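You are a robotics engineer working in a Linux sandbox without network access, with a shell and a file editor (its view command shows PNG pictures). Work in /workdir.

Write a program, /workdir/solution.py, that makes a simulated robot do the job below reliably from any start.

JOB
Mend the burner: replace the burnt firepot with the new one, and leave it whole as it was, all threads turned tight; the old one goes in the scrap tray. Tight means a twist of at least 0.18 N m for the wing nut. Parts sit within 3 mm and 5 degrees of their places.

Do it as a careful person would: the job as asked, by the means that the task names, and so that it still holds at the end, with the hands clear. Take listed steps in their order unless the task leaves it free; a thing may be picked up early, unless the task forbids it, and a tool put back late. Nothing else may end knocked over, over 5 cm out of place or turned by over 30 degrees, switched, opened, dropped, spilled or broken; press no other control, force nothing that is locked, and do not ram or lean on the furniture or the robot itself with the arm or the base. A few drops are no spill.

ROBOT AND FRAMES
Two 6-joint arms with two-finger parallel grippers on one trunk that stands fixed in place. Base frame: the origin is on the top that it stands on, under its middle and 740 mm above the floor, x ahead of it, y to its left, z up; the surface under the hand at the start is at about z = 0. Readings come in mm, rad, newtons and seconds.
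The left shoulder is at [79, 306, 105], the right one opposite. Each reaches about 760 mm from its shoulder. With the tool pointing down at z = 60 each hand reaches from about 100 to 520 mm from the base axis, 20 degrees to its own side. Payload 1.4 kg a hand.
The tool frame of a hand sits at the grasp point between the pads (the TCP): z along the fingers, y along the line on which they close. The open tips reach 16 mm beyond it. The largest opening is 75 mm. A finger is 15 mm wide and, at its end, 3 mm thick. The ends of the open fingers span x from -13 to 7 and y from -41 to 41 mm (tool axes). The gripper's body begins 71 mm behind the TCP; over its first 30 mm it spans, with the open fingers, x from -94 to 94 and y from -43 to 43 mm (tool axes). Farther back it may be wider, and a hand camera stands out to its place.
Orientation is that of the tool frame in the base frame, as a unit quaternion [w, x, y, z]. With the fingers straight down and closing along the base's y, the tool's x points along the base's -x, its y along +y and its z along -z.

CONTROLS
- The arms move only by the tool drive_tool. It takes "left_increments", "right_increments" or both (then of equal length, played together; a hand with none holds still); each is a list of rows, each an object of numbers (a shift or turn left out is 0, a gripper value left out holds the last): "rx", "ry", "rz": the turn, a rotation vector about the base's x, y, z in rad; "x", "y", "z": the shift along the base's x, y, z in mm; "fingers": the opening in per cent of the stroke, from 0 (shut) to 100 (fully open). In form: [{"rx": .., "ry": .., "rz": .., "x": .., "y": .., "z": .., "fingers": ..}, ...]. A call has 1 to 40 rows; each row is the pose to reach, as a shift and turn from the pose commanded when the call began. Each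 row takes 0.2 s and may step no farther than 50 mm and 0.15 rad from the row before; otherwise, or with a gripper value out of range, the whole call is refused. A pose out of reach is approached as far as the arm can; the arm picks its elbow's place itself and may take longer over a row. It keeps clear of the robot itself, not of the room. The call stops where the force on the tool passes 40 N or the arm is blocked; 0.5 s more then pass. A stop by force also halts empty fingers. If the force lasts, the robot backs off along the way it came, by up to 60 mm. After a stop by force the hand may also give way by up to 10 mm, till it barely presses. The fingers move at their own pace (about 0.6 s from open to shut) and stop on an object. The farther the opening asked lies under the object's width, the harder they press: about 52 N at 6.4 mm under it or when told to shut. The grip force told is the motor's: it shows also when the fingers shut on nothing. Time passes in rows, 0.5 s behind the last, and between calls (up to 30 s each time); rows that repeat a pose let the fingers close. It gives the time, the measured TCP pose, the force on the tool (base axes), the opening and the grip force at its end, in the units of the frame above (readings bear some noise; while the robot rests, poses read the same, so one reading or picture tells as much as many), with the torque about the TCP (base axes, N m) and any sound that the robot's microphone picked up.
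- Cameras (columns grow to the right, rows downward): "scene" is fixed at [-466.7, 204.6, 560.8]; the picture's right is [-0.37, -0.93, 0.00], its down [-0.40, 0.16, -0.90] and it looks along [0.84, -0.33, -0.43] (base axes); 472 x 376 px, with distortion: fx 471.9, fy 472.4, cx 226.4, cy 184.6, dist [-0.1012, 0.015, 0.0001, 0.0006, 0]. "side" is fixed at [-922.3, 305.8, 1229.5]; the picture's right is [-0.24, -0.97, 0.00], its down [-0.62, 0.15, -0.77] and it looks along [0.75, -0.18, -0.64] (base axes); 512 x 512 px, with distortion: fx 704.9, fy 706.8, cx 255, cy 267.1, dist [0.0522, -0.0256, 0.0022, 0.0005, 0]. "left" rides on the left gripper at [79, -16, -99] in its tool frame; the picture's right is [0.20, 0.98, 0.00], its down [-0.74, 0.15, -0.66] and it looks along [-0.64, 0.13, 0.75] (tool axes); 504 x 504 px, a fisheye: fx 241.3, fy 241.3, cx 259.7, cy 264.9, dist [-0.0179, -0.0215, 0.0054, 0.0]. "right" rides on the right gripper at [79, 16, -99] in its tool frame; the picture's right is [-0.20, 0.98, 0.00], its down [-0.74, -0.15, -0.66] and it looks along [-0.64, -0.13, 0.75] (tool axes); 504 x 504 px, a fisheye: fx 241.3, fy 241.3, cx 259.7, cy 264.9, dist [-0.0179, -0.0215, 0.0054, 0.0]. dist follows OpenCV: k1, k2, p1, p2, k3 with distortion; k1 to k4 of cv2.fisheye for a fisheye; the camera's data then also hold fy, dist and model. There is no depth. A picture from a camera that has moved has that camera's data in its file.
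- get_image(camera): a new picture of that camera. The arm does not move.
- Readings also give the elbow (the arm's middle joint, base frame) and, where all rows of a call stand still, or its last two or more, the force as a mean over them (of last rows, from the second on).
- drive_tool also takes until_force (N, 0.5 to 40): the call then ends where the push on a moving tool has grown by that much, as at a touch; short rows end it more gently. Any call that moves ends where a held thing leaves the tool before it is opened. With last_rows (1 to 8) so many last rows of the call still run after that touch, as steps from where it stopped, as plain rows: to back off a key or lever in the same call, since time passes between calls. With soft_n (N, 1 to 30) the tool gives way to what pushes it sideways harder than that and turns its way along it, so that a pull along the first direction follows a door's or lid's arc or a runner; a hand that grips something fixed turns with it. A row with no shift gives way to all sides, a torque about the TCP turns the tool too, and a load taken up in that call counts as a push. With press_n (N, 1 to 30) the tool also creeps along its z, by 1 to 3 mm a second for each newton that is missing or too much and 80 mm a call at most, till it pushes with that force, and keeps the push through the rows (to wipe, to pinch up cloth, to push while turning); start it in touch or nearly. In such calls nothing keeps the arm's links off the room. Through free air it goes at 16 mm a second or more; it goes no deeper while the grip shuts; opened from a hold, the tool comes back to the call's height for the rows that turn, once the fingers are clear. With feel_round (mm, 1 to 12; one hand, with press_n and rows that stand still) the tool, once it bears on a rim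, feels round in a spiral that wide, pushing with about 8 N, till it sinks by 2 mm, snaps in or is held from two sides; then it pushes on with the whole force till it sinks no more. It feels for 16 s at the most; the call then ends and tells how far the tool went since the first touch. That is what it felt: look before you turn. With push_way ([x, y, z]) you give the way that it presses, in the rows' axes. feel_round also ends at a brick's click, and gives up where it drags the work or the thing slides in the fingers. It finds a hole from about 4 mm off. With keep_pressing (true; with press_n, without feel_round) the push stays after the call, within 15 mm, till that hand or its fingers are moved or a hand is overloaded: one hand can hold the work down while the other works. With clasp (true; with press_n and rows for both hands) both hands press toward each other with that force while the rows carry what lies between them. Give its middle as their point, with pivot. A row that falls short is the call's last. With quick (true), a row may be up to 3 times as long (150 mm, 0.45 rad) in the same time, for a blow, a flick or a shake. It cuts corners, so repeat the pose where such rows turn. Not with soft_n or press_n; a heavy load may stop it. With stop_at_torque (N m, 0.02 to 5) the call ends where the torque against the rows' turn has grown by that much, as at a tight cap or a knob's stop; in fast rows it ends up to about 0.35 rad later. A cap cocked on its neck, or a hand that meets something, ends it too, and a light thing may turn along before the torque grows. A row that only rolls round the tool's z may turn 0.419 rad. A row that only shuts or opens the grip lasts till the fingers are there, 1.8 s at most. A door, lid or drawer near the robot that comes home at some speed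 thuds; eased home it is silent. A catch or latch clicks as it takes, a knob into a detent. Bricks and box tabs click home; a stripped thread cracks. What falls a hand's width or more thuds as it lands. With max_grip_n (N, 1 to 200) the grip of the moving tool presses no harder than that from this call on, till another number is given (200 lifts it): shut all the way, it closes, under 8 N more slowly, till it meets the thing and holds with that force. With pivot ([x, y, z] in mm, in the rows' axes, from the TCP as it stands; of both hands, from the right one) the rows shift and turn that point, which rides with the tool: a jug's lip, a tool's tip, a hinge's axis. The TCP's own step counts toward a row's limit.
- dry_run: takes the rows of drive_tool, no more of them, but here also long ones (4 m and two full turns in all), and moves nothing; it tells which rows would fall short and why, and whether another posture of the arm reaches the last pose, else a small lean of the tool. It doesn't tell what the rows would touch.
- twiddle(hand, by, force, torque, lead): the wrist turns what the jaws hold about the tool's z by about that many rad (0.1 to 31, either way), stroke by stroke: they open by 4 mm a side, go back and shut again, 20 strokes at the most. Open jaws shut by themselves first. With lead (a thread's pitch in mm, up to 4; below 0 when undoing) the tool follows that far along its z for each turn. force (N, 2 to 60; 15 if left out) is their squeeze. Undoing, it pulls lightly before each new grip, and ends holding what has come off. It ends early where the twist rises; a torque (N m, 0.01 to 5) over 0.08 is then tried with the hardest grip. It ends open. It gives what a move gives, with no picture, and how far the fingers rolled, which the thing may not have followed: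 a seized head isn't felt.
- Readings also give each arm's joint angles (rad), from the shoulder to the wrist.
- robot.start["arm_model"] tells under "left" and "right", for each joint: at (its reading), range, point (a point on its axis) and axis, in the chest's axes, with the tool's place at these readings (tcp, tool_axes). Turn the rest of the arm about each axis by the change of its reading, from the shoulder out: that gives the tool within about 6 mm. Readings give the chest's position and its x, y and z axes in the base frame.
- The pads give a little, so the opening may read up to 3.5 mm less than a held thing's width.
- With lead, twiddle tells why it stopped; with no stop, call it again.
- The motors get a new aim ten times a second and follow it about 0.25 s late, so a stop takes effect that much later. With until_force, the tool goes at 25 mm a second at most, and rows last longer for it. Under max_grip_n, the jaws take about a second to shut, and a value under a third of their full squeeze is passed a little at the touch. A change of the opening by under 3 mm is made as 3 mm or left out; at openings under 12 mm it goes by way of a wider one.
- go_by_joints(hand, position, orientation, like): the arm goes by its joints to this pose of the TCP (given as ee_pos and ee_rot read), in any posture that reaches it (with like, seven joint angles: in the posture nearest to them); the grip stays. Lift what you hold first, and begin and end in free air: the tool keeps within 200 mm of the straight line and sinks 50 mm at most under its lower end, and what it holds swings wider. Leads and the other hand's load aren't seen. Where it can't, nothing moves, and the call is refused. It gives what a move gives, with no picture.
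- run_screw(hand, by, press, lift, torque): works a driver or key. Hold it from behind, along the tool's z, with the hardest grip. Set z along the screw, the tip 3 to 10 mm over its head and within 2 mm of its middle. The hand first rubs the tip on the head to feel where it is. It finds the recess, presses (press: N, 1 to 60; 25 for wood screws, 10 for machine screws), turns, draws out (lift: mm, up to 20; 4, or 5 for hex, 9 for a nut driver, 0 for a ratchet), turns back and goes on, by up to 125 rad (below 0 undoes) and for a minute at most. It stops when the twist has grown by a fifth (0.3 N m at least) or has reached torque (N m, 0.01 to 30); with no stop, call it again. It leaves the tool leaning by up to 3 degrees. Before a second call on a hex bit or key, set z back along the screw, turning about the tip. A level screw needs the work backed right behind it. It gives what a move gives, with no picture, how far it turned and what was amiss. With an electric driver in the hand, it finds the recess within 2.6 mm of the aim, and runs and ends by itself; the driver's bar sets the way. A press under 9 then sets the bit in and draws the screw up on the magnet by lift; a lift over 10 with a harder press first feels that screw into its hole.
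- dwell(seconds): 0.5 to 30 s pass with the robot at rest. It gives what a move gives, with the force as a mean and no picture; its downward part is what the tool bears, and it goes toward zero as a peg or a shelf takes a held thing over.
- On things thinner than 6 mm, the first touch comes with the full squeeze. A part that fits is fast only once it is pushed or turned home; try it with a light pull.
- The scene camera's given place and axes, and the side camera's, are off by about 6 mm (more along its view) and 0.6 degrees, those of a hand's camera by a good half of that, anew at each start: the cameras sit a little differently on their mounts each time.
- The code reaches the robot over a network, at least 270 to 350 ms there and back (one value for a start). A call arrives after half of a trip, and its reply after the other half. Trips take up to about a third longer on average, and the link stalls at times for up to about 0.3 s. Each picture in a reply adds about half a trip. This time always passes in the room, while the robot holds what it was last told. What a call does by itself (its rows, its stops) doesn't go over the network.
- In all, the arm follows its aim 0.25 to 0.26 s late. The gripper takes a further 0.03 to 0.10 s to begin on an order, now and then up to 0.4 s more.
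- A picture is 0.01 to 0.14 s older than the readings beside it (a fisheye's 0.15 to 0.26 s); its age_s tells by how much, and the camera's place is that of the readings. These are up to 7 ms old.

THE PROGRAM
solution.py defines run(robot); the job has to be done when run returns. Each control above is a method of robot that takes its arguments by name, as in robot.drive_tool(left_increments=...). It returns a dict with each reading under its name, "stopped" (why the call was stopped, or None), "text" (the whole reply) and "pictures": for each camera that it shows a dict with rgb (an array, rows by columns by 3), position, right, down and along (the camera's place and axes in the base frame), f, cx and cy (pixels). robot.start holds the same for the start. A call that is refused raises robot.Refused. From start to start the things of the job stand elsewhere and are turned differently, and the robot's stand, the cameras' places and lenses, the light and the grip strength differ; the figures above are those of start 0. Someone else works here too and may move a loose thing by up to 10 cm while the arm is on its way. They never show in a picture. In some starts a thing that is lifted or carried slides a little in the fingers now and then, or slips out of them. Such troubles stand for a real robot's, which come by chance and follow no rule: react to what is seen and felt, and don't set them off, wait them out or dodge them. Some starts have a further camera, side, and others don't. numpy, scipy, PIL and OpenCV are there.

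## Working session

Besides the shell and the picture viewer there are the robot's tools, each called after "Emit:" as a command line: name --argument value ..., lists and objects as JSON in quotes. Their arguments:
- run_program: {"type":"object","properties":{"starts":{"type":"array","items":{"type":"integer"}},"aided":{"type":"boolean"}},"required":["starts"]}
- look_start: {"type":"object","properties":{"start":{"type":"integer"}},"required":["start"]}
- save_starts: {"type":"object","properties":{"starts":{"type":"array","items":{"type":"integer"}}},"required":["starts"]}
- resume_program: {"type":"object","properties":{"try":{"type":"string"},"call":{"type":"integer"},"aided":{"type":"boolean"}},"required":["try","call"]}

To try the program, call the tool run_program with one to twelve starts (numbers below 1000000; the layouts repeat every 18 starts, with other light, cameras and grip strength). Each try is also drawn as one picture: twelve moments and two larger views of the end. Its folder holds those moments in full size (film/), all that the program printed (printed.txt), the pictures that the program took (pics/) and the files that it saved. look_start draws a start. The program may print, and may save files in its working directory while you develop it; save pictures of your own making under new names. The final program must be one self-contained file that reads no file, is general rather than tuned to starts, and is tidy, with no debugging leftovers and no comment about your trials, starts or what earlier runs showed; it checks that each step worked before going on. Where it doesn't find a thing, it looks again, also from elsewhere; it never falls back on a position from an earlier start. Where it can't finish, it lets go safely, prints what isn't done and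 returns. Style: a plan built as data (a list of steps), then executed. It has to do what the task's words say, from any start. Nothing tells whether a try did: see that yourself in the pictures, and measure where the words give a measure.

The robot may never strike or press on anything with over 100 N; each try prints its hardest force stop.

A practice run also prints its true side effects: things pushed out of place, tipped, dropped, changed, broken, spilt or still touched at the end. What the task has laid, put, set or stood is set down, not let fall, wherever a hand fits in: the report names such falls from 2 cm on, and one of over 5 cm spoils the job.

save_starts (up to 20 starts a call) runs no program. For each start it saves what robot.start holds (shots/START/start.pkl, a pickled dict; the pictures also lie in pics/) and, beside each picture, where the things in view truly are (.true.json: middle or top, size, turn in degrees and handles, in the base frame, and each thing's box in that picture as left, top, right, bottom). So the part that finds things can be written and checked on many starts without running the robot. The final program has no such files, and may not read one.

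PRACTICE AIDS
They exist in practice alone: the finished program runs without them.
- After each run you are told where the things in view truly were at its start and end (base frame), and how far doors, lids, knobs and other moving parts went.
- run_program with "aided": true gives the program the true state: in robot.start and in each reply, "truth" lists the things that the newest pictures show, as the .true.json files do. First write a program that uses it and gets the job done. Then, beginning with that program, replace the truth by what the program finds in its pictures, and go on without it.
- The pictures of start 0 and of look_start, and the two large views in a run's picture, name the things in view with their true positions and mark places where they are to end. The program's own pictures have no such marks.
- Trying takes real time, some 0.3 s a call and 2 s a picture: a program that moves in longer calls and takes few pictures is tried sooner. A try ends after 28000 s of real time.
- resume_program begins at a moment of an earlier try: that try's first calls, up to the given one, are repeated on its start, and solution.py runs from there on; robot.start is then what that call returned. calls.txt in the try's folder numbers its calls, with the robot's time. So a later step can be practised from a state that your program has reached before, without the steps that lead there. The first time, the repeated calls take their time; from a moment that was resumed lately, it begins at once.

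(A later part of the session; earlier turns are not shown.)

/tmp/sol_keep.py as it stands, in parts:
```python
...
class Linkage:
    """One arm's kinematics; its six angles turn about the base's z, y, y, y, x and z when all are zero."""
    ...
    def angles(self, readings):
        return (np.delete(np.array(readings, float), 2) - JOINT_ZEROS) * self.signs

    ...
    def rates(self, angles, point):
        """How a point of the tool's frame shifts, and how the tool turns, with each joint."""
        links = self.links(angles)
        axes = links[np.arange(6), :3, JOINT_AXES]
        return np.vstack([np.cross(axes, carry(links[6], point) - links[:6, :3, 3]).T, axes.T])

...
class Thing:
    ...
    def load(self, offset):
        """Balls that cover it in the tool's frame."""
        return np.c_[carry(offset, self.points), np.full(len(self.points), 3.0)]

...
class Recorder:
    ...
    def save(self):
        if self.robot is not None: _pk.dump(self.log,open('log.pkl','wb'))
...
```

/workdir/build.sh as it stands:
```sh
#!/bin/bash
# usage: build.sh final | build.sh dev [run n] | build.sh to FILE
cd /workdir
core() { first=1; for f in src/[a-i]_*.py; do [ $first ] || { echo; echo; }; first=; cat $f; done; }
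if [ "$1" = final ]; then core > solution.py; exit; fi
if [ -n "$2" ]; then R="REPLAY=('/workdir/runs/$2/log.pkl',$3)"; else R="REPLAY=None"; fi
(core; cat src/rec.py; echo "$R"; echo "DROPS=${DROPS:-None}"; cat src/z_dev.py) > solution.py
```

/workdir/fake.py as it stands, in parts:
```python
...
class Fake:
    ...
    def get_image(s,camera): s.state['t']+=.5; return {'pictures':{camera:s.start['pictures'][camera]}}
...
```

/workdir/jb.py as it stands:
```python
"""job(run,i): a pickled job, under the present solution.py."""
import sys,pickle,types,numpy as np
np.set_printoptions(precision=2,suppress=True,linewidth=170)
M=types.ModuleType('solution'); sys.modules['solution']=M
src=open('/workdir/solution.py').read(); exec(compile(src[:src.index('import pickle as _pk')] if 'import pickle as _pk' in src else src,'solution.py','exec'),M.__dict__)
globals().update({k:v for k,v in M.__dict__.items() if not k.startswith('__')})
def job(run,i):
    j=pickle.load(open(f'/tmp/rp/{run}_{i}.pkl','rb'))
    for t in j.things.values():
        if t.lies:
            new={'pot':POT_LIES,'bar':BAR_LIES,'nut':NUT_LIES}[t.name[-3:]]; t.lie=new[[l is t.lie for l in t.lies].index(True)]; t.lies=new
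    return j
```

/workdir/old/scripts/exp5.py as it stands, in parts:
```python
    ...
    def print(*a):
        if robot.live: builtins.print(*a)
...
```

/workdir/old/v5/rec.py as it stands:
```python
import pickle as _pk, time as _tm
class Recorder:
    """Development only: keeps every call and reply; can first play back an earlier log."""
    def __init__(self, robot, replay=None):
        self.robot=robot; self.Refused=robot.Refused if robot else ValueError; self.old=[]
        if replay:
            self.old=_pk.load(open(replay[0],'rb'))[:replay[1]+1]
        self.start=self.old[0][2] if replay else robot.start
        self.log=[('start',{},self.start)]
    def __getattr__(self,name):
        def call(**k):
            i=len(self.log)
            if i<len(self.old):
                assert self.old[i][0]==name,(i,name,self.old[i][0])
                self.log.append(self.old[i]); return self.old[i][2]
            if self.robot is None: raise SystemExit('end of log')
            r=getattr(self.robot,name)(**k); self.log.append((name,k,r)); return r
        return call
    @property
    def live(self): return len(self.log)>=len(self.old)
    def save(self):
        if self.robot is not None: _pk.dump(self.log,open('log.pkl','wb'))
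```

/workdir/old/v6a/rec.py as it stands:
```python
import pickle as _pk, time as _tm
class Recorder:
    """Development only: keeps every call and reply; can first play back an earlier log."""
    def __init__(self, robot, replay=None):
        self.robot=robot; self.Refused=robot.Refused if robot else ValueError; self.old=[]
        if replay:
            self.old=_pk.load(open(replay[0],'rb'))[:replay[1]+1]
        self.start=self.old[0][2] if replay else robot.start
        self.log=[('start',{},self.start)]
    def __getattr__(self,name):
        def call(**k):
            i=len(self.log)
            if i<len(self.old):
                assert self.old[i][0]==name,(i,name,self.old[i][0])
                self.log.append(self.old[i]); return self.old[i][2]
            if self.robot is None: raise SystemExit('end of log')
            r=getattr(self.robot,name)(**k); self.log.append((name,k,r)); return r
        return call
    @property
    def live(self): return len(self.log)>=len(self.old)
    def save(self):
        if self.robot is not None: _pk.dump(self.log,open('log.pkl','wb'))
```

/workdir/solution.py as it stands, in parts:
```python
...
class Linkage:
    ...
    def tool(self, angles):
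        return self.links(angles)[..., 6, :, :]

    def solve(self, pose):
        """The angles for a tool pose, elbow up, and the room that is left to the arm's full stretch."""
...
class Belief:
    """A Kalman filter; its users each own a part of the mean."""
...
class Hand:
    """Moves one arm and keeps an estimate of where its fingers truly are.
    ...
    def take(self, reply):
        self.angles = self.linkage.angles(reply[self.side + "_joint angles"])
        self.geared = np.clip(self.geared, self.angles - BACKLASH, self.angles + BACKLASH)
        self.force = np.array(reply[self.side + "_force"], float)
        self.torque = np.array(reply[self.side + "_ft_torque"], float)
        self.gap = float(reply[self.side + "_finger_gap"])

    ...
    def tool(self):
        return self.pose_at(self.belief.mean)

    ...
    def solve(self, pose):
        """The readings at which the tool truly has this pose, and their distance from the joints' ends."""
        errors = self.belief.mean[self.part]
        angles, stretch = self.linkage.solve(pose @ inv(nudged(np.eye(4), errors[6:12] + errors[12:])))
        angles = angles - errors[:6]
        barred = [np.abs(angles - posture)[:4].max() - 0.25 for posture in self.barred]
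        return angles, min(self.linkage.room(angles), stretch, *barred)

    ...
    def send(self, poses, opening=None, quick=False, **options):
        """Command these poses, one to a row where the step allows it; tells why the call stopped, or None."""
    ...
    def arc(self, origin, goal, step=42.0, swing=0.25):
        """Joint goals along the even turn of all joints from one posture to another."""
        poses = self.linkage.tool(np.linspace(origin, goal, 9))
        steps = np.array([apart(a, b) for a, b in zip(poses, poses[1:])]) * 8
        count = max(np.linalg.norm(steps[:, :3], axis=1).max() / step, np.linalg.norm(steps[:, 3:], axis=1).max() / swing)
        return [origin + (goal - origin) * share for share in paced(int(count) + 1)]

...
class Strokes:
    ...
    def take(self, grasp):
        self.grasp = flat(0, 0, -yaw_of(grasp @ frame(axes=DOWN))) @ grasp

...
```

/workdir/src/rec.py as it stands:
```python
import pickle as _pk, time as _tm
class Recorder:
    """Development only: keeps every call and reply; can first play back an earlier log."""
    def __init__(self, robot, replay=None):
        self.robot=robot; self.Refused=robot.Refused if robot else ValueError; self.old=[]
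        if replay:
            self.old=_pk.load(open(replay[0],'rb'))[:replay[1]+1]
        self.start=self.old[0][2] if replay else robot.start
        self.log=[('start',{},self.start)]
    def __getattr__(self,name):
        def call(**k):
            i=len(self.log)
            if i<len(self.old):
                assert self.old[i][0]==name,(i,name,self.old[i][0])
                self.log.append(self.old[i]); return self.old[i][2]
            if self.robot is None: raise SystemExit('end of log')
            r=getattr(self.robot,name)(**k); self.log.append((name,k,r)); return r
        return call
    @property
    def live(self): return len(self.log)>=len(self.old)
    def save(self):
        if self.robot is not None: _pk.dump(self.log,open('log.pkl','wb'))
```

View /workdir/runs/017_start85/film/11_724s.png

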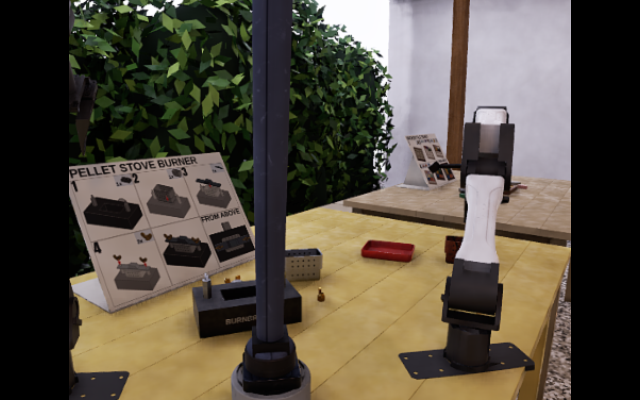

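```bash
cd /workdir && cat > /tmp/q2.py <<'E'
import pickle,numpy as np,sys,glob,os
sys.path.insert(0,'/workdir')
from jb import *
out=[]
for f in sorted(glob.glob('/workdir/runs/01[4-7]_start*/log.pkl')):
    try: L=pickle.load(open(f,'rb'))
    except Exception: continue
    lk={s:Linkage(L[0][2],s) for s in ('left','right')}
    for i,(n,k,r) in enumerate(L):
        if n!='drive_tool': continue
        s='left' if 'left_increments' in k else 'right'
        q=lk[s].angles(r[s+'_joint angles'])
        tau=lk[s].rates(q,np.zeros(3)).T@np.r_[np.array(r[s+'_force'])/1000,r[s+'_ft_torque']]
        out.append((int(f.split('start')[1].split('/')[0]),i,s=='left',*q,r[s+'_finger_gap'],r[s+'_grasp_force'],*tau,r[s+'_ee_pos'][2]))
    del L
out=np.array(out); np.save('/tmp/allq.npy',out)
E
./py /tmp/q2.py; cat > /tmp/q3.py <<'E'
import numpy as np
np.set_printoptions(precision=2,suppress=True,linewidth=170)
o=np.load('/tmp/allq.npy')
m=(o[:,6]>-0.3)&(np.abs(o[:,14])>0.55)
x=o[m]; print(len(x))
for s in np.unique(x[:,0]):
    for k in (0,1):
        y=x[(x[:,0]==s)&(x[:,2]==k)]
        if len(y): i=np.abs(y[:,14]).argmax(); print(int(s),k,len(y),int(y[i,1]),y[i,3:9],y[i,9:11],'tau',y[i,11:17])
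x=o[(o[:,0]==85)&(o[:,2]==0)]; print(x[:12][:,[1,4,5,6,8,14]])
E
./py /tmp/q3.py
```

```text
5577
2 0 68 304 [-0.59  0.77 -0.76 -0.09 -0.05  0.06] [74.9  0.1] tau [ 0.14  1.24  2.08  1.73  0.11 -0.01]
2 1 76 458 [-1.1   0.35 -0.13 -0.26 -0.03 -1.41] [13.5 49.7] tau [ 0.47  2.41  3.78  1.73 -0.29  0.4 ]
9 0 67 256 [ 0.55  0.87 -0.77 -0.15 -0.02 -1.57] [23.6 54.1] tau [ 0.4   2.77  3.7   2.8  -0.17  0.52]
9 1 4 7 [-0.7  -0.1  -0.45 -0.08  0.    1.93] [75.  0.] tau [ 0.24  0.92  1.4   0.91  0.27 -0.13]
11 0 38 254 [ 1.21  0.6  -0.46 -0.26  0.23  1.08] [53.8 52.4] tau [-0.06  0.24 -1.94 -2.31 -0.03  0.35]
11 1 134 135 [-0.95  0.76 -0.55 -0.22 -0.01  1.73] [13.3 53.5] tau [-0.    1.58  2.95  2.34  0.27 -0.49]
37 0 9 14 [ 0.   -0.09 -0.45 -0.08  0.01  1.92] [75.  0.] tau [ 0.07  1.43  2.45  1.7   0.24 -0.28]
37 1 81 83 [-0.38  0.63 -0.78 -0.1  -0.02 -0.01] [55.4  0. ] tau [ 0.42  1.58  2.75  2.37  0.17 -0.  ]
38 0 149 271 [ 0.41  0.77 -0.82 -0.1  -0.03 -0.04] [74.8  0.1] tau [-0.01  1.37  2.54  2.37  0.01  0.04]
38 1 90 53 [-0.87  0.35 -0.11 -0.28 -0.02  1.49] [13.3 50. ] tau [ 0.15 -0.64 -2.27 -1.69 -0.15  0.31]
40 0 117 311 [ 1.09  0.88 -0.83 -0.11 -0.03  1.5 ] [53.  0.] tau [-0.62  1.38  2.71  2.58  0.12 -0.52]
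40 1 70 86 [-0.94  0.87 -0.81 -0.1  -0.09  1.8 ] [41.1  0. ] tau [-0.63  1.77  3.24  2.99  0.21 -0.57]
42 0 134 214 [ 0.09  0.65 -0.62 -0.28 -0.16 -0.7 ] [53.7 50.4] tau [-0.06  2.53  3.34  2.2  -0.02  0.26]
42 1 35 372 [-0.   -0.1  -0.45 -0.09 -0.    1.92] [75.1  0.1] tau [-0.08  1.08  2.11  1.56  0.22 -0.34]
43 0 101 407 [ 1.13  0.55 -0.57 -0.22  0.06  0.46] [53.8 50.1] tau [-0.24  2.35  3.67  2.6  -0.03 -0.17]
43 1 339 573 [-1.2   1.   -0.88 -0.04 -0.07 -0.87] [54.  0.] tau [ 0.27  1.55  2.74  2.6  -0.06  0.39]
44 0 44 40 [ 1.16  0.34 -0.31 -0.07  0.02 -0.04] [55.5  0.1] tau [0.42 0.84 2.14 1.5  0.18 0.04]
44 1 6 7 [-0.71 -0.09 -0.47 -0.07  0.    1.92] [75.   0.2] tau [ 0.7  -0.64 -1.5  -1.23  0.18  0.19]
46 0 8 18 [ 0.69 -0.09 -0.45 -0.08  0.   -1.92] [75.   0.2] tau [-0.04 -1.32 -2.3  -1.56  0.27 -0.26]
46 1 261 274 [-0.08  0.7  -0.67 -0.24  0.04  0.76] [59.8 58.1] tau [-0.24  2.85  3.93  2.82  0.14 -0.36]
49 0 65 263 [-0.21  0.84 -0.83 -0.23  0.12 -1.78] [53.6 53. ] tau [-0.1   0.33 -1.84 -2.83 -0.1  -0.34]
49 1 148 105 [-0.93  0.47 -0.28 -0.2   0.06  1.51] [13.3 52.9] tau [ 0.16 -0.77 -2.38 -1.75 -0.13  0.26]
50 0 93 377 [ 1.18  0.94 -0.79 -0.13  0.02 -1.95] [40.6  0.1] tau [ 0.23  1.64  2.58  2.18 -0.13  0.41]
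50 1 67 56 [-1.09  0.14  0.17 -0.28 -0.02  1.36] [13.3 50. ] tau [ 0.31 -0.1  -1.32 -1.29 -0.08  0.14]
57 0 80 219 [ 0.02  0.6  -0.39 -0.27 -0.05  0.85] [53.7 60.2] tau [ 0.4   0.35 -1.79 -2.16  0.06  0.31]
57 1 18 5 [-0.01 -0.09 -0.47 -0.07  0.    1.92] [75.1  0.1] tau [-0.04  0.85  1.88  1.45  0.18 -0.28]
59 0 132 334 [-0.06  0.72 -0.67 -0.07  0.03 -1.78] [75.   0.1] tau [-0.28 -1.24 -2.64 -2.34  0.2  -0.42]
59 1 6 5 [-0.01 -0.08 -0.47 -0.07  0.01  1.93] [75.  0.] tau [ 0.42  1.05  1.75  1.18  0.38 -0.22]
63 0 44 149 [ 0.96  0.88 -0.83 -0.11 -0.02 -0.65] [41.2  0. ] tau [-0.04  1.77  2.87  2.49 -0.15  0.31]
63 1 18 335 [-1.14  0.75 -0.8  -0.19 -0.13 -0.56] [23.6 54.4] tau [0.33 2.79 3.78 2.93 0.09 0.24]
72 0 24 220 [ 1.18  0.65 -0.55 -0.18  0.08  0.98] [54.  52.1] tau [-0.09 -0.07 -2.11 -2.39 -0.11  0.39]
72 1 154 443 [-0.72  0.85 -0.75 -0.13 -0.    1.04] [13.3 51.6] tau [ 0.06  1.64  2.37  1.82  0.25 -0.28]
73 0 3 16 [ 0.7  -0.12 -0.44 -0.08  0.    1.93] [75.   0.1] tau [-0.43  1.16  1.89  1.25 -0.05 -0.22]
73 1 137 128 [-0.33  0.66 -0.59 -0.06  0.12  1.52] [13.3 50. ] tau [-0.4   2.58  3.86  2.51  0.24 -0.45]
74 0 129 180 [-0.07  0.87 -0.61 -0.25 -0.04  0.58] [23.6 50.3] tau [ 0.45  0.34 -1.78 -2.31  0.18  0.27]
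74 1 40 5 [-0.   -0.09 -0.45 -0.08  0.    1.92] [75.   0.1] tau [ 0.09  1.27  2.17  1.49  0.28 -0.3 ]
75 0 71 197 [ 0.03  0.62 -0.41 -0.27 -0.04  0.85] [53.6 59.9] tau [ 0.1   0.15 -2.04 -2.29 -0.1   0.32]
75 1 23 31 [-0.93  0.49 -0.43 -0.1  -0.04  0.04] [54.9  0. ] tau [-0.37  0.68  1.97  1.57 -0.04 -0.08]
76 0 7 294 [ 1.17  0.31 -0.11 -0.21 -0.04 -1.77] [23.6 59.9] tau [ 0.23  0.19 -1.53 -1.64  0.18 -0.29]
76 1 115 156 [-0.34  0.92 -0.88 -0.07 -0.08  1.74] [41.2  0.1] tau [-0.78  1.8   3.04  2.83  0.13 -0.53]
77 0 264 91 [ 0.38  0.61 -0.75 -0.07  0.03  0.02] [55.1  0.1] tau [-0.02  1.15  2.55  2.37 -0.02 -0.04]
77 1 1 9 [-0.7  -0.09 -0.46 -0.07  0.   -1.92] [75.1  0.1] tau [ 0.15  1.09  1.68  1.05 -0.07  0.26]
78 0 94 170 [ 0.4   0.84 -0.77 -0.1   0.03 -1.44] [52.6  0.1] tau [ 0.25  1.08  2.78  2.78 -0.23  0.52]
78 1 7 5 [ 0.   -0.1  -0.44 -0.09 -0.    1.91] [75.  0.] tau [ 0.42  1.07  1.85  1.3   0.42 -0.26]
79 0 10 202 [ 0.05  0.69 -0.64 -0.3  -0.02  0.18] [53.8 50.2] tau [ 0.43 -0.68 -2.66 -2.71  0.11  0.05]
79 1 126 47 [-0.85  0.29  0.   -0.22 -0.03  1.42] [13.4 50.1] tau [ 0.16 -0.04 -1.7  -1.44 -0.19  0.23]
80 0 59 159 [ 0.17  0.81 -0.68 -0.17  0.02  0.86] [23.6 58.1] tau [-0.15  2.56  3.65  2.62  0.26 -0.48]
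80 1 18 221 [-0.34  0.66 -0.51 -0.07 -0.13 -1.35] [53.7 57.5] tau [ 0.33  2.56  3.23  1.81 -0.06  0.32]
81 0 48 265 [ 0.53  0.86 -0.77 -0.15 -0.03 -1.56] [23.5 53.7] tau [0.96 2.35 3.37 2.67 0.01 0.53]
81 1 5 5 [ 0.01 -0.1  -0.45 -0.08 -0.01  1.91] [75.   0.1] tau [ 0.06  0.53  1.23  0.95  0.22 -0.21]
82 0 4 16 [ 0.7  -0.1  -0.45 -0.08  0.    1.92] [75.   0.1] tau [-0.06  0.94  2.09  1.61  0.16 -0.3 ]
82 1 103 5 [-0.   -0.09 -0.45 -0.07 -0.    1.92] [75.  0.] tau [ 0.21  0.6   1.72  1.51  0.28 -0.26]
83 0 29 237 [ 1.25  0.65 -0.59 -0.14  0.12  1.05] [53.8 53.3] tau [-0.43  2.93  4.21  2.85 -0.02 -0.38]
83 1 68 424 [-0.95  0.88 -0.69 -0.2  -0.02  1.18] [13.4 53.3] tau [-0.39  1.66  3.14  2.71  0.03 -0.44]
84 0 84 351 [ 0.8   0.89 -0.87 -0.07 -0.01 -1.84] [23.5 54.4] tau [-0.08 -0.26 -2.41 -3.12  0.12 -0.56]
84 1 4 5 [-0.01 -0.1  -0.44 -0.07  0.    1.92] [75.1  0. ] tau [ 0.18  0.75  1.44  1.06  0.24 -0.21]
85 0 45 283 [-0.16  0.82 -0.86 -0.23 -0.03 -1.84] [53.8 53. ] tau [-0.32  0.46 -1.76 -2.98 -0.18 -0.45]
85 1 70 198 [-1.1   0.9  -0.76 -0.13 -0.06 -1.7 ] [41.3  0. ] tau [0.65 1.7  2.82 2.44 0.03 0.44]
86 0 79 194 [ 0.01  0.37 -0.43 -0.1   0.02  0.13] [74.9  0. ] tau [0.38 1.19 2.17 1.42 0.13 0.  ]
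86 1 70 546 [-1.37  0.14  0.18 -0.29 -0.01 -1.48] [13.3 50.2] tau [-0.2  -0.19 -1.73 -1.35  0.14 -0.11]
87 0 76 337 [ 1.18  0.59 -0.46 -0.15 -0.    0.31] [53.7 51.8] tau [-0.13  0.18 -1.84 -2.12 -0.14  0.22]
87 1 103 406 [-1.03  0.28 -0.05 -0.16 -0.01 -0.6 ] [23.5 52.1] tau [-0.14  0.18 -1.7  -1.7   0.02 -0.15]
88 0 89 165 [ 0.54  0.87 -0.8  -0.14  0.01 -1.6 ] [23.6 53.9] tau [ 0.41  2.61  3.27  2.41 -0.2   0.38]
88 1 4 5 [ 0.   -0.09 -0.46 -0.07 -0.    1.92] [75.   0.1] tau [-0.25  1.1   1.66  1.06  0.07 -0.23]
90 0 34 225 [ 1.17  0.64 -0.61 -0.12  0.09  1.  ] [53.6 51.7] tau [ 0.16 -0.04 -2.15 -2.54  0.05  0.29]
90 1 80 137 [-0.9   0.75 -0.54 -0.22 -0.01 -1.39] [13.3 51.6] tau [ 0.33  1.07  2.36  1.94 -0.09  0.43]
91 0 18 250 [ 0.41  0.6  -0.36 -0.24 -0.03  0.74] [53.8 50.8] tau [ 0.18  0.2  -1.74 -1.96 -0.02  0.3 ]
91 1 145 694 [-0.42  0.67 -0.59 -0.06 -0.16 -1.55] [13.5 51.2] tau [ 0.55  2.55  3.7   2.24 -0.14  0.41]
92 0 113 335 [ 0.29  0.52 -0.26 -0.25 -0.04  0.09] [74.8  0.1] tau [ 0.17 -0.42 -2.18 -1.88 -0.07  0.08]
92 1 44 24 [-0.99  0.48 -0.53 -0.07 -0.02  0.04] [55.   0.1] tau [-0.13  0.99  2.33  1.84 -0.07  0.05]
93 0 74 190 [ 0.03  0.62 -0.41 -0.26 -0.05  0.85] [53.8 59.8] tau [ 0.54  0.22 -1.77 -2.06  0.16  0.3 ]
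93 1 23 5 [-0.01 -0.09 -0.46 -0.08  0.    1.92] [75.   0.1] tau [-0.16  1.05  1.99  1.43  0.1  -0.32]
94 0 18 380 [ 0.38  0.41 -0.47 -0.1  -0.05  1.47] [75.   0.2] tau [-0.68  0.92  2.29  1.86  0.05 -0.41]
94 1 159 462 [-0.95  0.89 -0.84 -0.08 -0.08  1.81] [40.6  0. ] tau [-0.57  1.83  3.08  2.78  0.26 -0.54]
95 0 201 141 [ 0.46  0.58 -0.46 -0.13  0.1   1.51] [13.3 53.7] tau [ 0.08  2.44  3.68  2.18  0.39 -0.42]
95 1 3 5 [-0.01 -0.08 -0.47 -0.07  0.01  1.93] [75.1  0. ] tau [ 0.42  0.97  2.    1.5   0.38 -0.28]
[[  2.    -0.04   0.14  -0.11   0.1   -0.86]
 [  4.    -0.36  -0.2   -0.08  -0.    -0.41]
 [ 14.    -0.1   -0.45  -0.09   1.92   0.92]
 [ 16.    -0.1   -0.45  -0.09   1.93  -0.37]
 [ 18.    -0.1   -0.45  -0.09  -1.92  -0.82]
 [ 20.    -0.1   -0.46  -0.08  -1.9    0.64]
 [ 22.    -0.36  -0.19  -0.07   0.    -0.75]
 [226.     0.57  -0.6   -0.1    0.68   1.1 ]
 [228.     0.57  -0.45  -0.22   0.67  -1.32]
 [230.     0.56  -0.28  -0.39   0.67  -1.65]
 [231.     0.56  -0.29  -0.37   0.67  -1.1 ]
 [233.     0.56  -0.28  -0.39   0.67   0.08]]
```

```bash
cd /workdir && sed -i 's/\*tau,r/*r[s+"_force"],*r[s+"_ft_torque"],r/' /tmp/q2.py && ./py /tmp/q2.py; cat > /tmp/q3.py <<'E'
import numpy as np
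np.set_printoptions(precision=2,suppress=True,linewidth=170)
o=np.load('/tmp/allq.npy')
T=-np.sin(o[:,3])*o[:,14]+np.cos(o[:,3])*o[:,15]
x=np.c_[o,T][T<-0.3]; print(len(x))
for s in np.unique(x[:,0]):
    for k in (0,1):
        y=x[(x[:,0]==s)&(x[:,2]==k)]
        if len(y): i=y[:,-1].argmin(); print(int(s),k,len(y),int(y[i,1]),y[i,3:9],y[i,9:10],'F',y[i,11:14],'T %.2f'%y[i,-1])
E
./py /tmp/q3.py | awk '{ if ($NF < -0.4) print }'
```

```text
2 0 8 561 [ 0.73  0.18  0.13 -0.3  -0.04  1.32] [13.5] F [-2.4 -1.6  0.4] T -0.41
38 0 5 631 [ 1.07  0.41 -0.18 -0.22 -0.01  1.16] [13.3] F [-4.4 -5.6  0.3] T -0.45
38 1 5 73 [-0.87  0.37 -0.13 -0.25 -0.03  1.5 ] [13.6] F [ -5.8   5.1 -12. ] T -0.56
40 0 6 445 [ 1.52  0.52 -0.35 -0.23  0.    0.93] [13.3] F [-1.8 -9.2  0.1] T -0.45
43 1 3 666 [-0.87  0.29 -0.01 -0.23  0.    1.35] [13.2] F [-4.8  4.7  0.7] T -0.41
46 1 14 727 [-0.02 -0.13  0.46 -0.25  0.05  1.25] [13.2] F [-5.8  2.5 -1.6] T -0.54
49 0 17 269 [-0.21  0.83 -0.82 -0.23  0.12 -1.78] [53.6] F [-2.4  1.5 -6.2] T -0.57
49 1 15 625 [-0.98  0.1   0.24 -0.31  0.   -0.41] [13.3] F [ 1.9 -1.2  2.5] T -0.44
57 0 10 417 [ 1.12  0.44 -0.22 -0.28 -0.04  1.14] [13.3] F [-3.7 -7.3 -2.3] T -0.46
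59 0 4 160 [ 0.46  0.57 -0.43 -0.14  0.09  1.51] [13.4] F [-8.6 -4.1 -9. ] T -0.48
63 0 3 491 [ 1.04  0.21  0.08 -0.35 -0.01  1.18] [13.2] F [-5.5 -5.7 -0.5] T -0.47
72 1 28 348 [-0.68 -0.2   0.5  -0.32  0.04  1.27] [13.3] F [-5.   4.1 -0.2] T -0.60
73 1 9 338 [-0.24  0.12  0.2  -0.32 -0.01  1.18] [13.2] F [-6.8  3.4 -1.2] T -0.53
74 0 11 408 [ 1.08  0.41 -0.17 -0.24 -0.03  1.15] [13.4] F [-4.9 -7.6  0.2] T -0.55
74 1 3 78 [-0.87  0.36 -0.13 -0.26 -0.03  1.49] [13.4] F [-6.9  3.8 -8.1] T -0.43
75 0 5 128 [ 0.79  0.22  0.05 -0.31 -0.03  1.41] [13.3] F [-5.  -6.  -9.4] T -0.42
75 1 5 67 [-0.83  0.32 -0.07 -0.28 -0.05  1.4 ] [13.3] F [-4.2  4.7 -7.5] T -0.44
76 1 5 343 [-1.5  -0.18  0.45 -0.28 -0.1  -1.38] [13.2] F [ 2.1  6.1 -7.9] T -0.46
77 0 16 391 [ 0.81  0.38 -0.13 -0.25  0.02  1.11] [13.2] F [-5.5 -5.6 -0.5] T -0.52
78 0 8 530 [ 0.66 -0.11  0.43 -0.3   0.    0.92] [13.4] F [-7.6 -2.6  0.5] T -0.67
79 1 8 452 [-0.51 -0.04  0.38 -0.28 -0.    1.12] [13.2] F [-4.4  4.1 -0.4] T -0.55
80 0 17 446 [ 0.84  0.13  0.19 -0.34 -0.    1.12] [13.3] F [-4.9 -6.  -0.4] T -0.67
81 0 5 125 [ 1.06  0.18  0.1  -0.32 -0.02  1.45] [13.2] F [-1.  -2.5 -6.6] T -0.41
82 1 2 369 [-0.42 -0.16  0.47 -0.21  0.09 -1.22] [13.4] F [-4.6  3.8 -7.7] T -0.44
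85 0 42 280 [-0.16  0.85 -0.88 -0.25 -0.03 -1.84] [53.8] F [-11.3   1.9 -10.2] T -1.20
85 1 5 172 [-0.93  0.49 -0.31 -0.16  0.06  1.52] [13.4] F [-5.9  7.1 -4.8] T -0.50
86 1 4 518 [-1.37  0.15  0.15 -0.25 -0.01 -1.5 ] [13.7] F [ -1.4   7.1 -10.3] T -0.44
87 0 8 565 [ 1.18  0.26  0.03 -0.29  0.    1.06] [13.3] F [-4.1 -8.2 -0.2] T -0.60
88 0 13 384 [ 0.58  0.2   0.1  -0.32  0.1  -1.41] [13.4] F [-7.5 -2.3 -9.9] T -0.48
91 1 9 694 [-0.42  0.67 -0.59 -0.06 -0.16 -1.55] [13.5] F [-10.3   5.5  -7.8] T -0.57
93 0 3 591 [ 0.79  0.26  0.03 -0.33 -0.05  1.15] [13.2] F [-5.7 -6.2 -0.1] T -0.54
94 1 12 501 [-1.47 -0.17  0.44 -0.26 -0.13 -1.4 ] [13.3] F [  0.4   5.5 -10.7] T -0.46
95 0 17 529 [ 0.7   0.26  0.01 -0.39  0.26  1.17] [12.9] F [ 1.2 -0.5  5.8] T -0.49
```

```bash
cd /workdir && cat > /tmp/q3.py <<'E'
import numpy as np
np.set_printoptions(precision=2,suppress=True,linewidth=170)
o=np.load('/tmp/allq.npy')
T=-np.sin(o[:,3])*o[:,14]+np.cos(o[:,3])*o[:,15]
x=np.c_[o,T]
for name,m in (('pot',(o[:,9]>50)&(o[:,9]<56)&(o[:,10]>20)&(o[:,5]<-0.62)),('any',(o[:,5]<-0.75)&(o[:,8]<-1.2)&(o[:,6]>-0.2))):
  print(name); z=x[m]
  for s in np.unique(z[:,0]):
    for k in (0,1):
        y=z[(z[:,0]==s)&(z[:,2]==k)]
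        if len(y): i=y[:,6].argmax(); print(int(s),k,len(y),int(y[i,1]),y[i,3:9],y[i,9:10],'T %.2f'%y[i,-1])
E
./py /tmp/q3.py
```

```text
pot
2 0 14 321 [ 0.03  1.01 -0.85 -1.09  0.04  0.06] [53.8] T 0.14
11 0 1 210 [ 1.2   0.59 -0.66 -0.08  0.24  1.1 ] [53.8] T -0.03
37 1 10 280 [-0.9   0.85 -0.78 -0.84 -0.05 -0.07] [53.7] T 0.06
38 0 5 287 [ 0.41  0.83 -0.9  -0.06 -0.04 -0.02] [53.9] T -0.07
40 1 9 223 [-0.28  0.94 -0.77 -1.12 -0.09  0.03] [53.7] T -0.02
42 0 2 187 [ 0.41  0.83 -0.72 -0.85 -0.12 -0.14] [53.7] T 0.08
43 0 2 296 [ 1.13  0.56 -0.63 -0.16  0.05  0.45] [53.8] T -0.00
46 0 7 311 [ 0.54  0.79 -0.74 -0.6  -0.13 -0.29] [53.8] T -0.01
49 0 11 265 [-0.21  0.83 -0.83 -0.23  0.12 -1.78] [53.6] T -0.48
50 0 1 215 [ 0.47  0.72 -0.67 -0.14 -0.06 -0.59] [53.9] T 0.06
63 0 1 284 [-0.02  0.69 -0.73 -0.13  0.07  0.91] [53.9] T -0.07
72 0 3 189 [ 1.17  0.64 -0.69 -0.07  0.09  0.99] [54.] T -0.07
73 1 8 189 [-0.9   0.85 -0.8  -0.81 -0.06 -0.06] [53.8] T 0.07
74 0 8 231 [ 0.03  0.98 -0.86 -1.07  0.03  0.05] [53.8] T -0.00
76 1 3 196 [-0.29  0.94 -0.8  -1.12 -0.07  0.02] [53.6] T 0.02
78 0 5 214 [ 0.1   0.66 -0.65 -0.26 -0.17 -0.7 ] [53.8] T -0.08
79 0 2 231 [ 1.13  0.58 -0.66 -0.14  0.06  0.46] [53.8] T 0.08
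80 0 6 185 [ 0.48  0.82 -0.84 -0.1   0.15 -1.97] [53.7] T -0.01
81 0 1 215 [-0.01  0.68 -0.68 -0.16  0.07  0.92] [53.8] T -0.07
82 0 2 192 [ 1.19  0.95 -0.97 -0.95  0.34  0.18] [53.8] T -0.10
83 0 6 225 [ 1.24  0.68 -0.69 -0.07  0.13  1.05] [53.8] T -0.04
83 1 1 187 [-0.32  0.75 -0.63 -0.88 -0.03 -0.06] [53.8] T 0.07
85 0 42 288 [-0.58  0.75 -0.68 -0.19 -0.03 -1.41] [53.8] T -0.24
86 0 1 313 [ 0.47  0.7  -0.66 -0.14 -0.06 -0.57] [54.] T 0.07
90 0 5 189 [ 1.17  0.64 -0.68 -0.08  0.09  0.99] [53.6] T -0.05
92 0 9 318 [ 0.03  0.97 -0.87 -1.03  0.04  0.05] [53.8] T -0.02
94 0 1 405 [ 0.29  0.7  -0.68 -0.08 -0.05 -0.28] [53.7] T -0.02
94 1 13 307 [-0.27  1.05 -0.99 -0.94 -0.12  0.04] [53.7] T -0.01
95 0 1 294 [ 1.2   0.66 -0.62 -0.06  0.03 -1.22] [53.6] T 0.01
any
9 0 5 244 [ 0.54  0.88 -0.84 -0.09 -0.02 -1.57] [52.7] T -0.00
11 1 5 262 [-0.71  0.49 -0.81 -0.04 -0.02 -1.5 ] [23.9] T -0.08
49 1 6 163 [-1.26  0.87 -0.84 -0.07 -0.07 -1.53] [53.3] T -0.01
50 0 11 388 [ 1.18  0.93 -0.83 -0.08  0.02 -1.94] [13.3] T -0.07
59 0 1 360 [-0.07  0.62 -0.78 -0.07  0.05 -1.39] [75.] T -0.02
76 1 2 387 [-0.51  0.9  -0.85 -0.07 -0.08 -1.76] [40.8] T -0.04
78 0 3 416 [ 0.4   0.87 -0.82 -0.08  0.02 -1.45] [52.9] T 0.04
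80 0 3 204 [ 0.47  0.79 -0.84 -0.09  0.16 -1.97] [74.6] T -0.10
81 0 4 249 [ 0.54  0.87 -0.83 -0.09 -0.03 -1.57] [52.8] T -0.08
84 0 21 351 [ 0.8   0.89 -0.87 -0.07 -0.01 -1.84] [23.5] T -0.01
85 1 4 201 [-1.1   0.88 -0.83 -0.07 -0.05 -1.7 ] [53.3] T 0.05
88 0 7 304 [ 0.53  0.9  -0.9  -0.13  0.01 -1.6 ] [52.8] T -0.24
94 1 6 291 [-0.79  0.9  -0.88 -0.05 -0.08 -1.77] [52.6] T -0.02
```

```bash
cd /workdir && cat > /tmp/q3.py <<'E'
import numpy as np,pickle,sys
from PIL import Image
L=pickle.load(open('/workdir/runs/017_start85/log.pkl','rb'))
ims=[L[i][2]['pictures']['right']['rgb'] for i in (241,247)]
f=np.array(Image.open('/workdir/runs/017_start85/film/10_610s.png').convert('RGB'))
s=L[0][2]['pictures']; print(s.keys())
row=np.hstack(ims); 
k='side' if 'side' in s else 'scene'; a=np.array(Image.fromarray(np.array(s[k]['rgb'],np.uint8)).resize((504,504)))
Image.fromarray(np.hstack([np.array(row,np.uint8),a])).save('/workdir/pics/z.png')
E
./py /tmp/q3.py; cat runs/017_start85/printed.txt | tail -22 | cut -c1-200; sed -n 238,246p runs/017_start85/calls.txt | cut -c1-250
```

```text
dict_keys(['scene', 'right', 'left', 'side'])
Trouble: the left arm was test drop
Trouble: the right arm was blocked
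Trouble: the right arm was blocked
Trouble: the right arm was blocked
Trouble: the right arm was blocked
Trouble: the right arm was blocked
Trouble: the right arm was blocked
Trouble: the right arm was blocked
Trouble: the right arm was blocked
Not done: put the burnt firepot in the scrap tray; set the new firepot in the burner; put the baffle bar back; screw the first wing nut on, tight; screw the second wing nut on, tight; take the hands c
238 616.8 s get_image
239 618.5 s drive_tool
240 627.4 s drive_tool
241 627.9 s get_image
242 630.3 s drive_tool
243 631.7 s drive_tool
244 633.0 s drive_tool
245 635.7 s drive_tool
246 638.0 s drive_tool
```

View /workdir/pics/z.png

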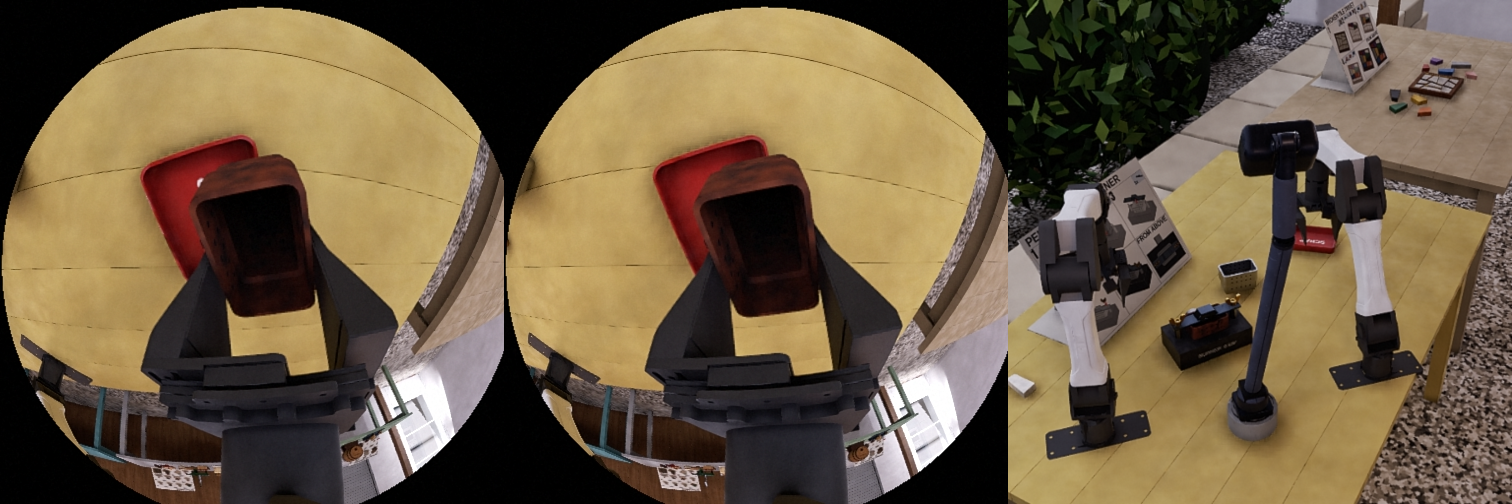

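```bash
cd /workdir && ls -d runs/*start13 runs/*start31 runs/*start49 runs/*start85; awk '$1>=258 && $1<=285' runs/01*_start49/notes.txt | cut -c1-150 | head -40; cat > /tmp/q3.py <<'E'
import numpy as np
np.set_printoptions(precision=2,suppress=True,linewidth=170)
o=np.load('/tmp/allq.npy')
T=-np.sin(o[:,3])*o[:,14]+np.cos(o[:,3])*o[:,15]
x=np.c_[o,T]
for y in x[(x[:,0]==49)&(x[:,2]==0)&(x[:,1]>258)&(x[:,1]<285)]: print(int(y[1]),y[3:9],y[9:10],y[11:17])
E
./py /tmp/q3.py
```

```text
runs/007_start13
runs/013_start31
runs/014_start49
runs/015_start49
runs/017_start85
259 567    see bar OK ex0.90/129/c0 d [-0.1 0.1 0.2 0.1 -0.1 0.0] loc [-1.4 -0.1 6.4 179.9 0.0 0.4] err [-6 -9 -1 -1] tilt180 
260 568  tip bar
260 568   free_spot [340.8 -292.7 25.1 30.0 122.0] 
260 568   set_down bar
260 568    way left vias 2 gap 25 
262 575    see bar OK ex0.94/136/c0 d [-0.0 -0.1 0.1 0.0 0.1 0.0] loc [-1.3 -0.0 6.5 179.9 0.1 0.5] err [-13 -9 7 -1] tilt123 
263 577    reach miss 1.9 [-0.0 -1.1 3.2] F[1 -1 -0] 
265 580    lower 6.0 F[0 -0 -1] 
269 585    see bar OK ex0.71/126/c9 d [0.4 -17.0 -2.8 1.0 1.3 -0.5] at [337.7 -287.1 26.7 31.6 122.1] err [-12 -11 8 1] tilt98 
270 587  search bar
270 587   way left vias 2 gap 25 
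271 593   way right vias 0 gap 63 
273 596   see burner OK ex0.78/110/c1 d [-4.4 -2.6 3.0 -0.3 0.3 -0.8] at [229.9 31.1 1.9 -72.2 0.2] err [-8 -3 1 -2] tilt0 
273 596   way right vias 0 gap 67 
275 600   way right vias 0 gap 67 
277 603   track_down bar True reach 200 [328.2 -281.4 14.5 28.9 97.0] inb [337 -0 11] lie (97, 0) err [-21 -7 0 -2] tilt98 cpu7.1
277 603   way right vias 0 gap 36 
279 614   see burner NO ex0.96/29/c0 d [-0.0 -0.0 -0.7 -0.1 0.0 0.0] at [229.9 31.1 1.3 -72.2 0.1] err [-8 -3 1 -2] tilt0 
279 614   way right vias 2 gap 37 
281 618   way right vias 2 gap 38 
283 622   track_down bar True reach 50 [327.1 -282.0 14.5 28.9 97.0] inb [338 -1 12] lie (97, 0) err [-22 -8 0 -2] tilt98 cpu5.3
283 622  ways r0.0/90 r0.0/90 l1.0/90 
283 622  take bar
283 622   ways r0.0/90 r0.0/90 l1.0/90 
283 622   pick bar
283 622    come_to right bar 57 34
284 630     way right vias 2 gap 35 
259 613     see old pot OK ex0.85/192/c0 d [0.9 0.0 -0.4 0.0 -0.2 -0.2] loc [-6.9 -0.0 52.3 12.5 0.0 -179.3] err [-8 1 1 -3] tilt27 
260 615  set_down old pot tray
260 615   come_to right tray 55
260 615    way right vias 2 gap 20 
261 624    !! Trouble('the right arm was blocked')
261 624 recover
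262 625 discard old pot
262 625  fetch old pot
262 625  set_down old pot tray
262 625   come_to right tray 55
262 625    way right vias 0 gap 49 
263 626    !! Trouble('the right arm was blocked')
263 626 recover
272 [ 0.23  0.01  0.   -0.12 -0.02  1.78] [75.] [-1.   -1.8   1.3   0.03  0.   -0.04]
274 [ 0.07  0.24 -0.25 -0.11 -0.02  0.11] [75.] [-4.6  -0.8  -3.7   0.05 -0.2   0.07]
276 [-0.09  0.05 -0.04 -0.11 -0.02 -1.44] [75.] [ 3.9   0.7   1.6  -0.02  0.03  0.08]
278 [ 0.25 -0.01  0.44 -0.53 -0.02  1.67] [75.] [ 3.4  -0.2   1.3  -0.02  0.06 -0.02]
280 [ 0.08  0.18  0.23 -0.51 -0.01  0.06] [75.] [-2.   -0.5   0.9   0.03  0.    0.04]
282 [-0.09 -0.01  0.43 -0.53 -0.01 -1.56] [75.] [-1.    0.5   1.1   0.02  0.04  0.05]
284 [-0.09 -0.    0.44 -0.53 -0.01 -1.56] [33.8] [ 0.5   0.3   1.3  -0.02  0.02  0.05]
260 [ 1.35  0.24 -0.1  -0.5  -0.37  0.55] [53.6] [-0.8  -3.8  -4.9   0.07 -0.03 -0.02]
261 [-0.21  0.84 -0.85 -0.24  0.12 -1.78] [53.6] [ 5.7   0.   -2.5  -0.15 -0.49  0.05]
262 [-0.2   0.84 -0.84 -0.24  0.12 -1.78] [53.6] [ 2.1  -0.3  -2.7  -0.07 -0.57  0.03]
263 [-0.21  0.84 -0.83 -0.23  0.12 -1.78] [53.6] [10.6  -1.2  -1.5  -0.14 -0.51  0.02]
264 [-0.21  0.84 -0.83 -0.23  0.12 -1.78] [53.6] [ 6.2  -0.5  -3.3  -0.18 -0.54 -0.01]
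265 [-0.21  0.83 -0.83 -0.23  0.12 -1.78] [53.6] [ 7.   -2.4  -2.4  -0.15 -0.46  0.03]
266 [-0.21  0.83 -0.83 -0.23  0.12 -1.78] [53.6] [ 5.9  -1.3  -3.3  -0.15 -0.43  0.05]
267 [-0.2   0.83 -0.83 -0.23  0.12 -1.78] [53.6] [ 5.9  -1.2  -2.6  -0.1  -0.48 -0.01]
268 [-0.2   0.83 -0.82 -0.23  0.12 -1.78] [53.6] [ 3.9  -1.5  -3.8  -0.11 -0.47  0.01]
269 [-0.21  0.83 -0.82 -0.23  0.12 -1.78] [53.6] [-2.4   1.5  -6.2  -0.13 -0.56  0.  ]
270 [-0.21  0.83 -0.82 -0.23  0.12 -1.78] [53.6] [-1.6   1.   -5.7  -0.13 -0.54 -0.02]
271 [ 0.21  0.32  0.01 -0.35 -0.12  0.94] [53.6] [-0.4  -1.   -2.1   0.01  0.02 -0.04]
273 [ 0.21  0.33  0.12 -0.48 -0.12  0.94] [53.6] [ 1.2  -0.1  -0.8  -0.02  0.05 -0.03]
274 [ 0.21  0.34  0.15 -0.51 -0.12  0.94] [53.6] [ 0.6   0.1  -1.6   0.05  0.    0.02]
275 [ 0.21  0.34  0.15 -0.52 -0.12  0.94] [53.6] [ 1.3   0.9   2.6   0.02  0.2  -0.06]
276 [ 0.21  0.34  0.15 -0.53 -0.13  0.94] [53.6] [ 4.3   2.    5.7  -0.04  0.36 -0.04]
277 [ 0.21  0.34  0.15 -0.52 -0.13  0.94] [53.6] [-0.7  -0.1  -0.3  -0.04  0.08  0.02]
278 [ 0.21  0.34  0.15 -0.52 -0.13  0.94] [74.7] [ 0.8   0.8   0.6   0.04  0.   -0.02]
279 [ 0.21  0.31  0.01 -0.34 -0.13  0.94] [74.7] [ 0.1   0.6  -2.6   0.04 -0.05  0.02]
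281 [ 0.21  0.3  -0.08 -0.24 -0.13  0.94] [74.7] [-0.8  -0.7  -2.7   0.02 -0.11  0.  ]
282 [-0.14 -0.36 -0.22 -0.07 -0.01 -0.01] [74.7] [ 1.5   1.4   2.8  -0.02 -0.01  0.05]
```

```bash
cd /workdir && ./build.sh final && cat >> solution.py <<'E'


def run(robot):
    import pickle
    np.set_printoptions(precision=2, suppress=True, linewidth=170)
    start = pickle.load(open('/workdir/runs/017_start85/log.pkl', 'rb'))[0][2]
    command = np.load('/workdir/cmd85.npy')
    robot_start = robot.start
    class R:
        pass
    r = R(); r.start = start; r.drive_tool = robot.drive_tool; r.get_image = robot.get_image
    h = Hand(r, 'right', Belief()); h.take(robot_start); h.command = command
    def to(q, word=''):
        q0 = h.linkage.solve(h.command)[0]
        s = h.send(list(h.linkage.tool(np.array(h.arc(q0, np.array(q), 30, 0.14)))))
        print(word, np.array(q), h.angles - q, 'F', h.force, 'T', h.torque, s)
    b = [-0.16, 0.78, -0.8, -0.1, 0, -1.84]
    def v(**k):
        q = list(b)
        for n, x in k.items(): q[int(n[1])] = x
        return q
    to(b)
    for c in ('scene', 'side', 'left'): robot.get_image(camera=c)
    to(v(q3=-0.5)); to(b)
    for roll in (-1.4, -0.8, 0, 0.8, 1.6, -1.84): to(v(q5=roll))
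    for swing in (0.1, -0.4, -0.7, -0.16): to(v(q0=swing))
    to(v(q4=0.3)); to(v(q4=-0.3)); to(v(q1=0.5)); to(v(q1=0.5, q2=-0.5)); to(b)
E
cat > /tmp/q3.py <<'E'
import sys; sys.path.insert(0,'/workdir')
from jb import *
j=job('017_start85',243); np.save('/workdir/cmd85.npy',j.hands[1].command); print(j.hands[1].command)
E
./py /tmp/q3.py
```

```text
[[   0.42    0.9     0.11  562.44]
 [   0.91   -0.42   -0.02 -337.44]
 [   0.03    0.1    -0.99   99.85]
 [   0.      0.      0.      1.  ]]
```

Emit:
resume_program --try "017_start85" --call 242 --aided true

```text
start 85: the program ran to its end; ended at 677 s after 21 calls; force stops 0; side effects: burnt pot is still touched; picture: runs/018_start85/film.png
truly, at the start (base frame, mm): burner base middle [266.0, 36.0, 48.0], turned -77.0 degrees; new firepot middle [432.0, -92.0, 30.0], turned 93.0 degrees; baffle bar middle [251.0, 32.0, 92.0], turned -77.0 degrees; wing nut middle [236.0, 99.0, 98.0], turned -77.0 degrees; wing nut middle [266.0, -34.0, 98.0], turned -77.0 degrees; burnt firepot middle [251.0, 32.0, 52.0], turned -77.0 degrees; scrap tray top [561.0, -341.0, 4.0], turned 62.0 degrees; leaflet middle [504.0, 208.0, 133.0], turned -44.0 degrees; scrap tray middle [561.0, -341.0, 11.0], turned 62.0 degrees; white tile shard middle [233.0, 445.0, 9.0], turned -136.0 degrees
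truly, at the end (base frame, mm): burner base middle [266.0, 36.0, 48.0], turned -77.0 degrees; new firepot middle [432.0, -92.0, 30.0], turned 93.0 degrees; baffle bar middle [288.0, 430.0, 10.0], turned 62.0 degrees; wing nut middle [401.0, 61.0, 11.0], turned 122.0 degrees; wing nut middle [307.0, -116.0, 11.0], turned -178.0 degrees; burnt firepot middle [576.0, -344.0, 77.0], turned 62.0 degrees; scrap tray top [561.0, -341.0, 4.0], turned 62.0 degrees; scrap tray middle [561.0, -341.0, 11.0], turned 62.0 degrees; white tile shard middle [233.0, 445.0, 9.0], turned -136.0 degrees; leaflet middle [504.0, 208.0, 133.0], turned -44.0 degrees
 [-0.16  0.78 -0.8  -0.1   0.   -1.84] [-0.    0.04 -0.01 -0.12 -0.02  0.  ] F [ 8.5 -1.6 -3.3] T [-0.14 -0.72  0.  ] None
 [-0.16  0.78 -0.8  -0.5   0.   -1.84] [-0.    0.04 -0.    0.05 -0.02  0.  ] F [-2.1  0.9 -5.7] T [ 0.02  0.   -0.03] None
 [-0.16  0.78 -0.8  -0.1   0.   -1.84] [-0.    0.03  0.01 -0.12 -0.01  0.  ] F [10.4 -1.  -1.4] T [-0.13 -0.61 -0.06] None
 [-0.16  0.78 -0.8  -0.1   0.   -1.4 ] [ 0.    0.03 -0.01 -0.12 -0.02 -0.01] F [ 6.  -0.3 -2.9] T [-0.09 -0.7  -0.03] None
 [-0.16  0.78 -0.8  -0.1   0.   -0.8 ] [-0.    0.03  0.01 -0.12 -0.02 -0.01] F [-0.7  0.7 -4.9] T [-0.08 -0.6  -0.04] None
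 [-0.16  0.78 -0.8  -0.1   0.    0.  ] [-0.    0.02  0.01 -0.12 -0.01 -0.01] F [-4.5  0.6 -6.3] T [-0.12 -0.62 -0.05] None
 [-0.16  0.78 -0.8  -0.1   0.    0.8 ] [-0.    0.02 -0.01 -0.12  0.   -0.01] F [-1.   0.9 -5.4] T [-0.12 -0.74 -0.08] None
 [-0.16  0.78 -0.8  -0.1   0.    1.6 ] [-0.    0.02  0.01 -0.12  0.01 -0.01] F [ 5.3 -0.4 -1.8] T [-0.06 -0.59 -0.05] None
 [-0.16  0.78 -0.8  -0.1   0.   -1.84] [-0.    0.02 -0.   -0.12 -0.01  0.01] F [-2.9  0.8 -6.1] T [-0.17 -0.78  0.04] None
 [ 0.1   0.78 -0.8  -0.1   0.   -1.84] [-0.01  0.03  0.01 -0.11 -0.01 -0.  ] F [ 3.9 -0.2 -2.9] T [ 0.09 -0.62 -0.03] None
 [-0.4   0.78 -0.8  -0.1   0.   -1.84] [ 0.    0.02  0.   -0.12 -0.01  0.01] F [-5.8  3.  -7.9] T [-0.26 -0.75 -0.01] None
 [-0.7   0.78 -0.8  -0.1   0.   -1.84] [ 0.01  0.04 -0.01 -0.1  -0.01  0.01] F [ 4.5 -3.2 -3.5] T [-0.43 -0.5   0.  ] None
 [-0.16  0.78 -0.8  -0.1   0.   -1.84] [-0.    0.04 -0.01 -0.12 -0.01 -0.01] F [ 5.8 -1.1 -3. ] T [-0.11 -0.74 -0.03] None
 [-0.16  0.78 -0.8  -0.1   0.3  -1.84] [-0.    0.04  0.   -0.13 -0.04 -0.  ] F [-2.6  0.8 -7.5] T [-0.16 -0.81 -0.08] None
 [-0.16  0.78 -0.8  -0.1  -0.3  -1.84] [-0.    0.03  0.   -0.12  0.01  0.  ] F [-7.2  0.1 -9.4] T [-0.1  -0.8   0.01] None
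 [-0.16  0.5  -0.8  -0.1   0.   -1.84] [ 0.    0.04  0.01 -0.08 -0.02  0.  ] F [ 6.  -0.7 -3.4] T [-0.16 -0.55  0.01] None
 [-0.16  0.5  -0.5  -0.1   0.   -1.84] [-0.    0.03 -0.   -0.05 -0.02  0.  ] F [ 4.2 -0.7 -1.4] T [-0.06 -0.34 -0.01] None
 [-0.16  0.78 -0.8  -0.1   0.   -1.84] [-0.    0.01  0.02 -0.12 -0.02  0.  ] F [-12.8   1.1 -10.4] T [-0.13 -0.75  0.03] None
```

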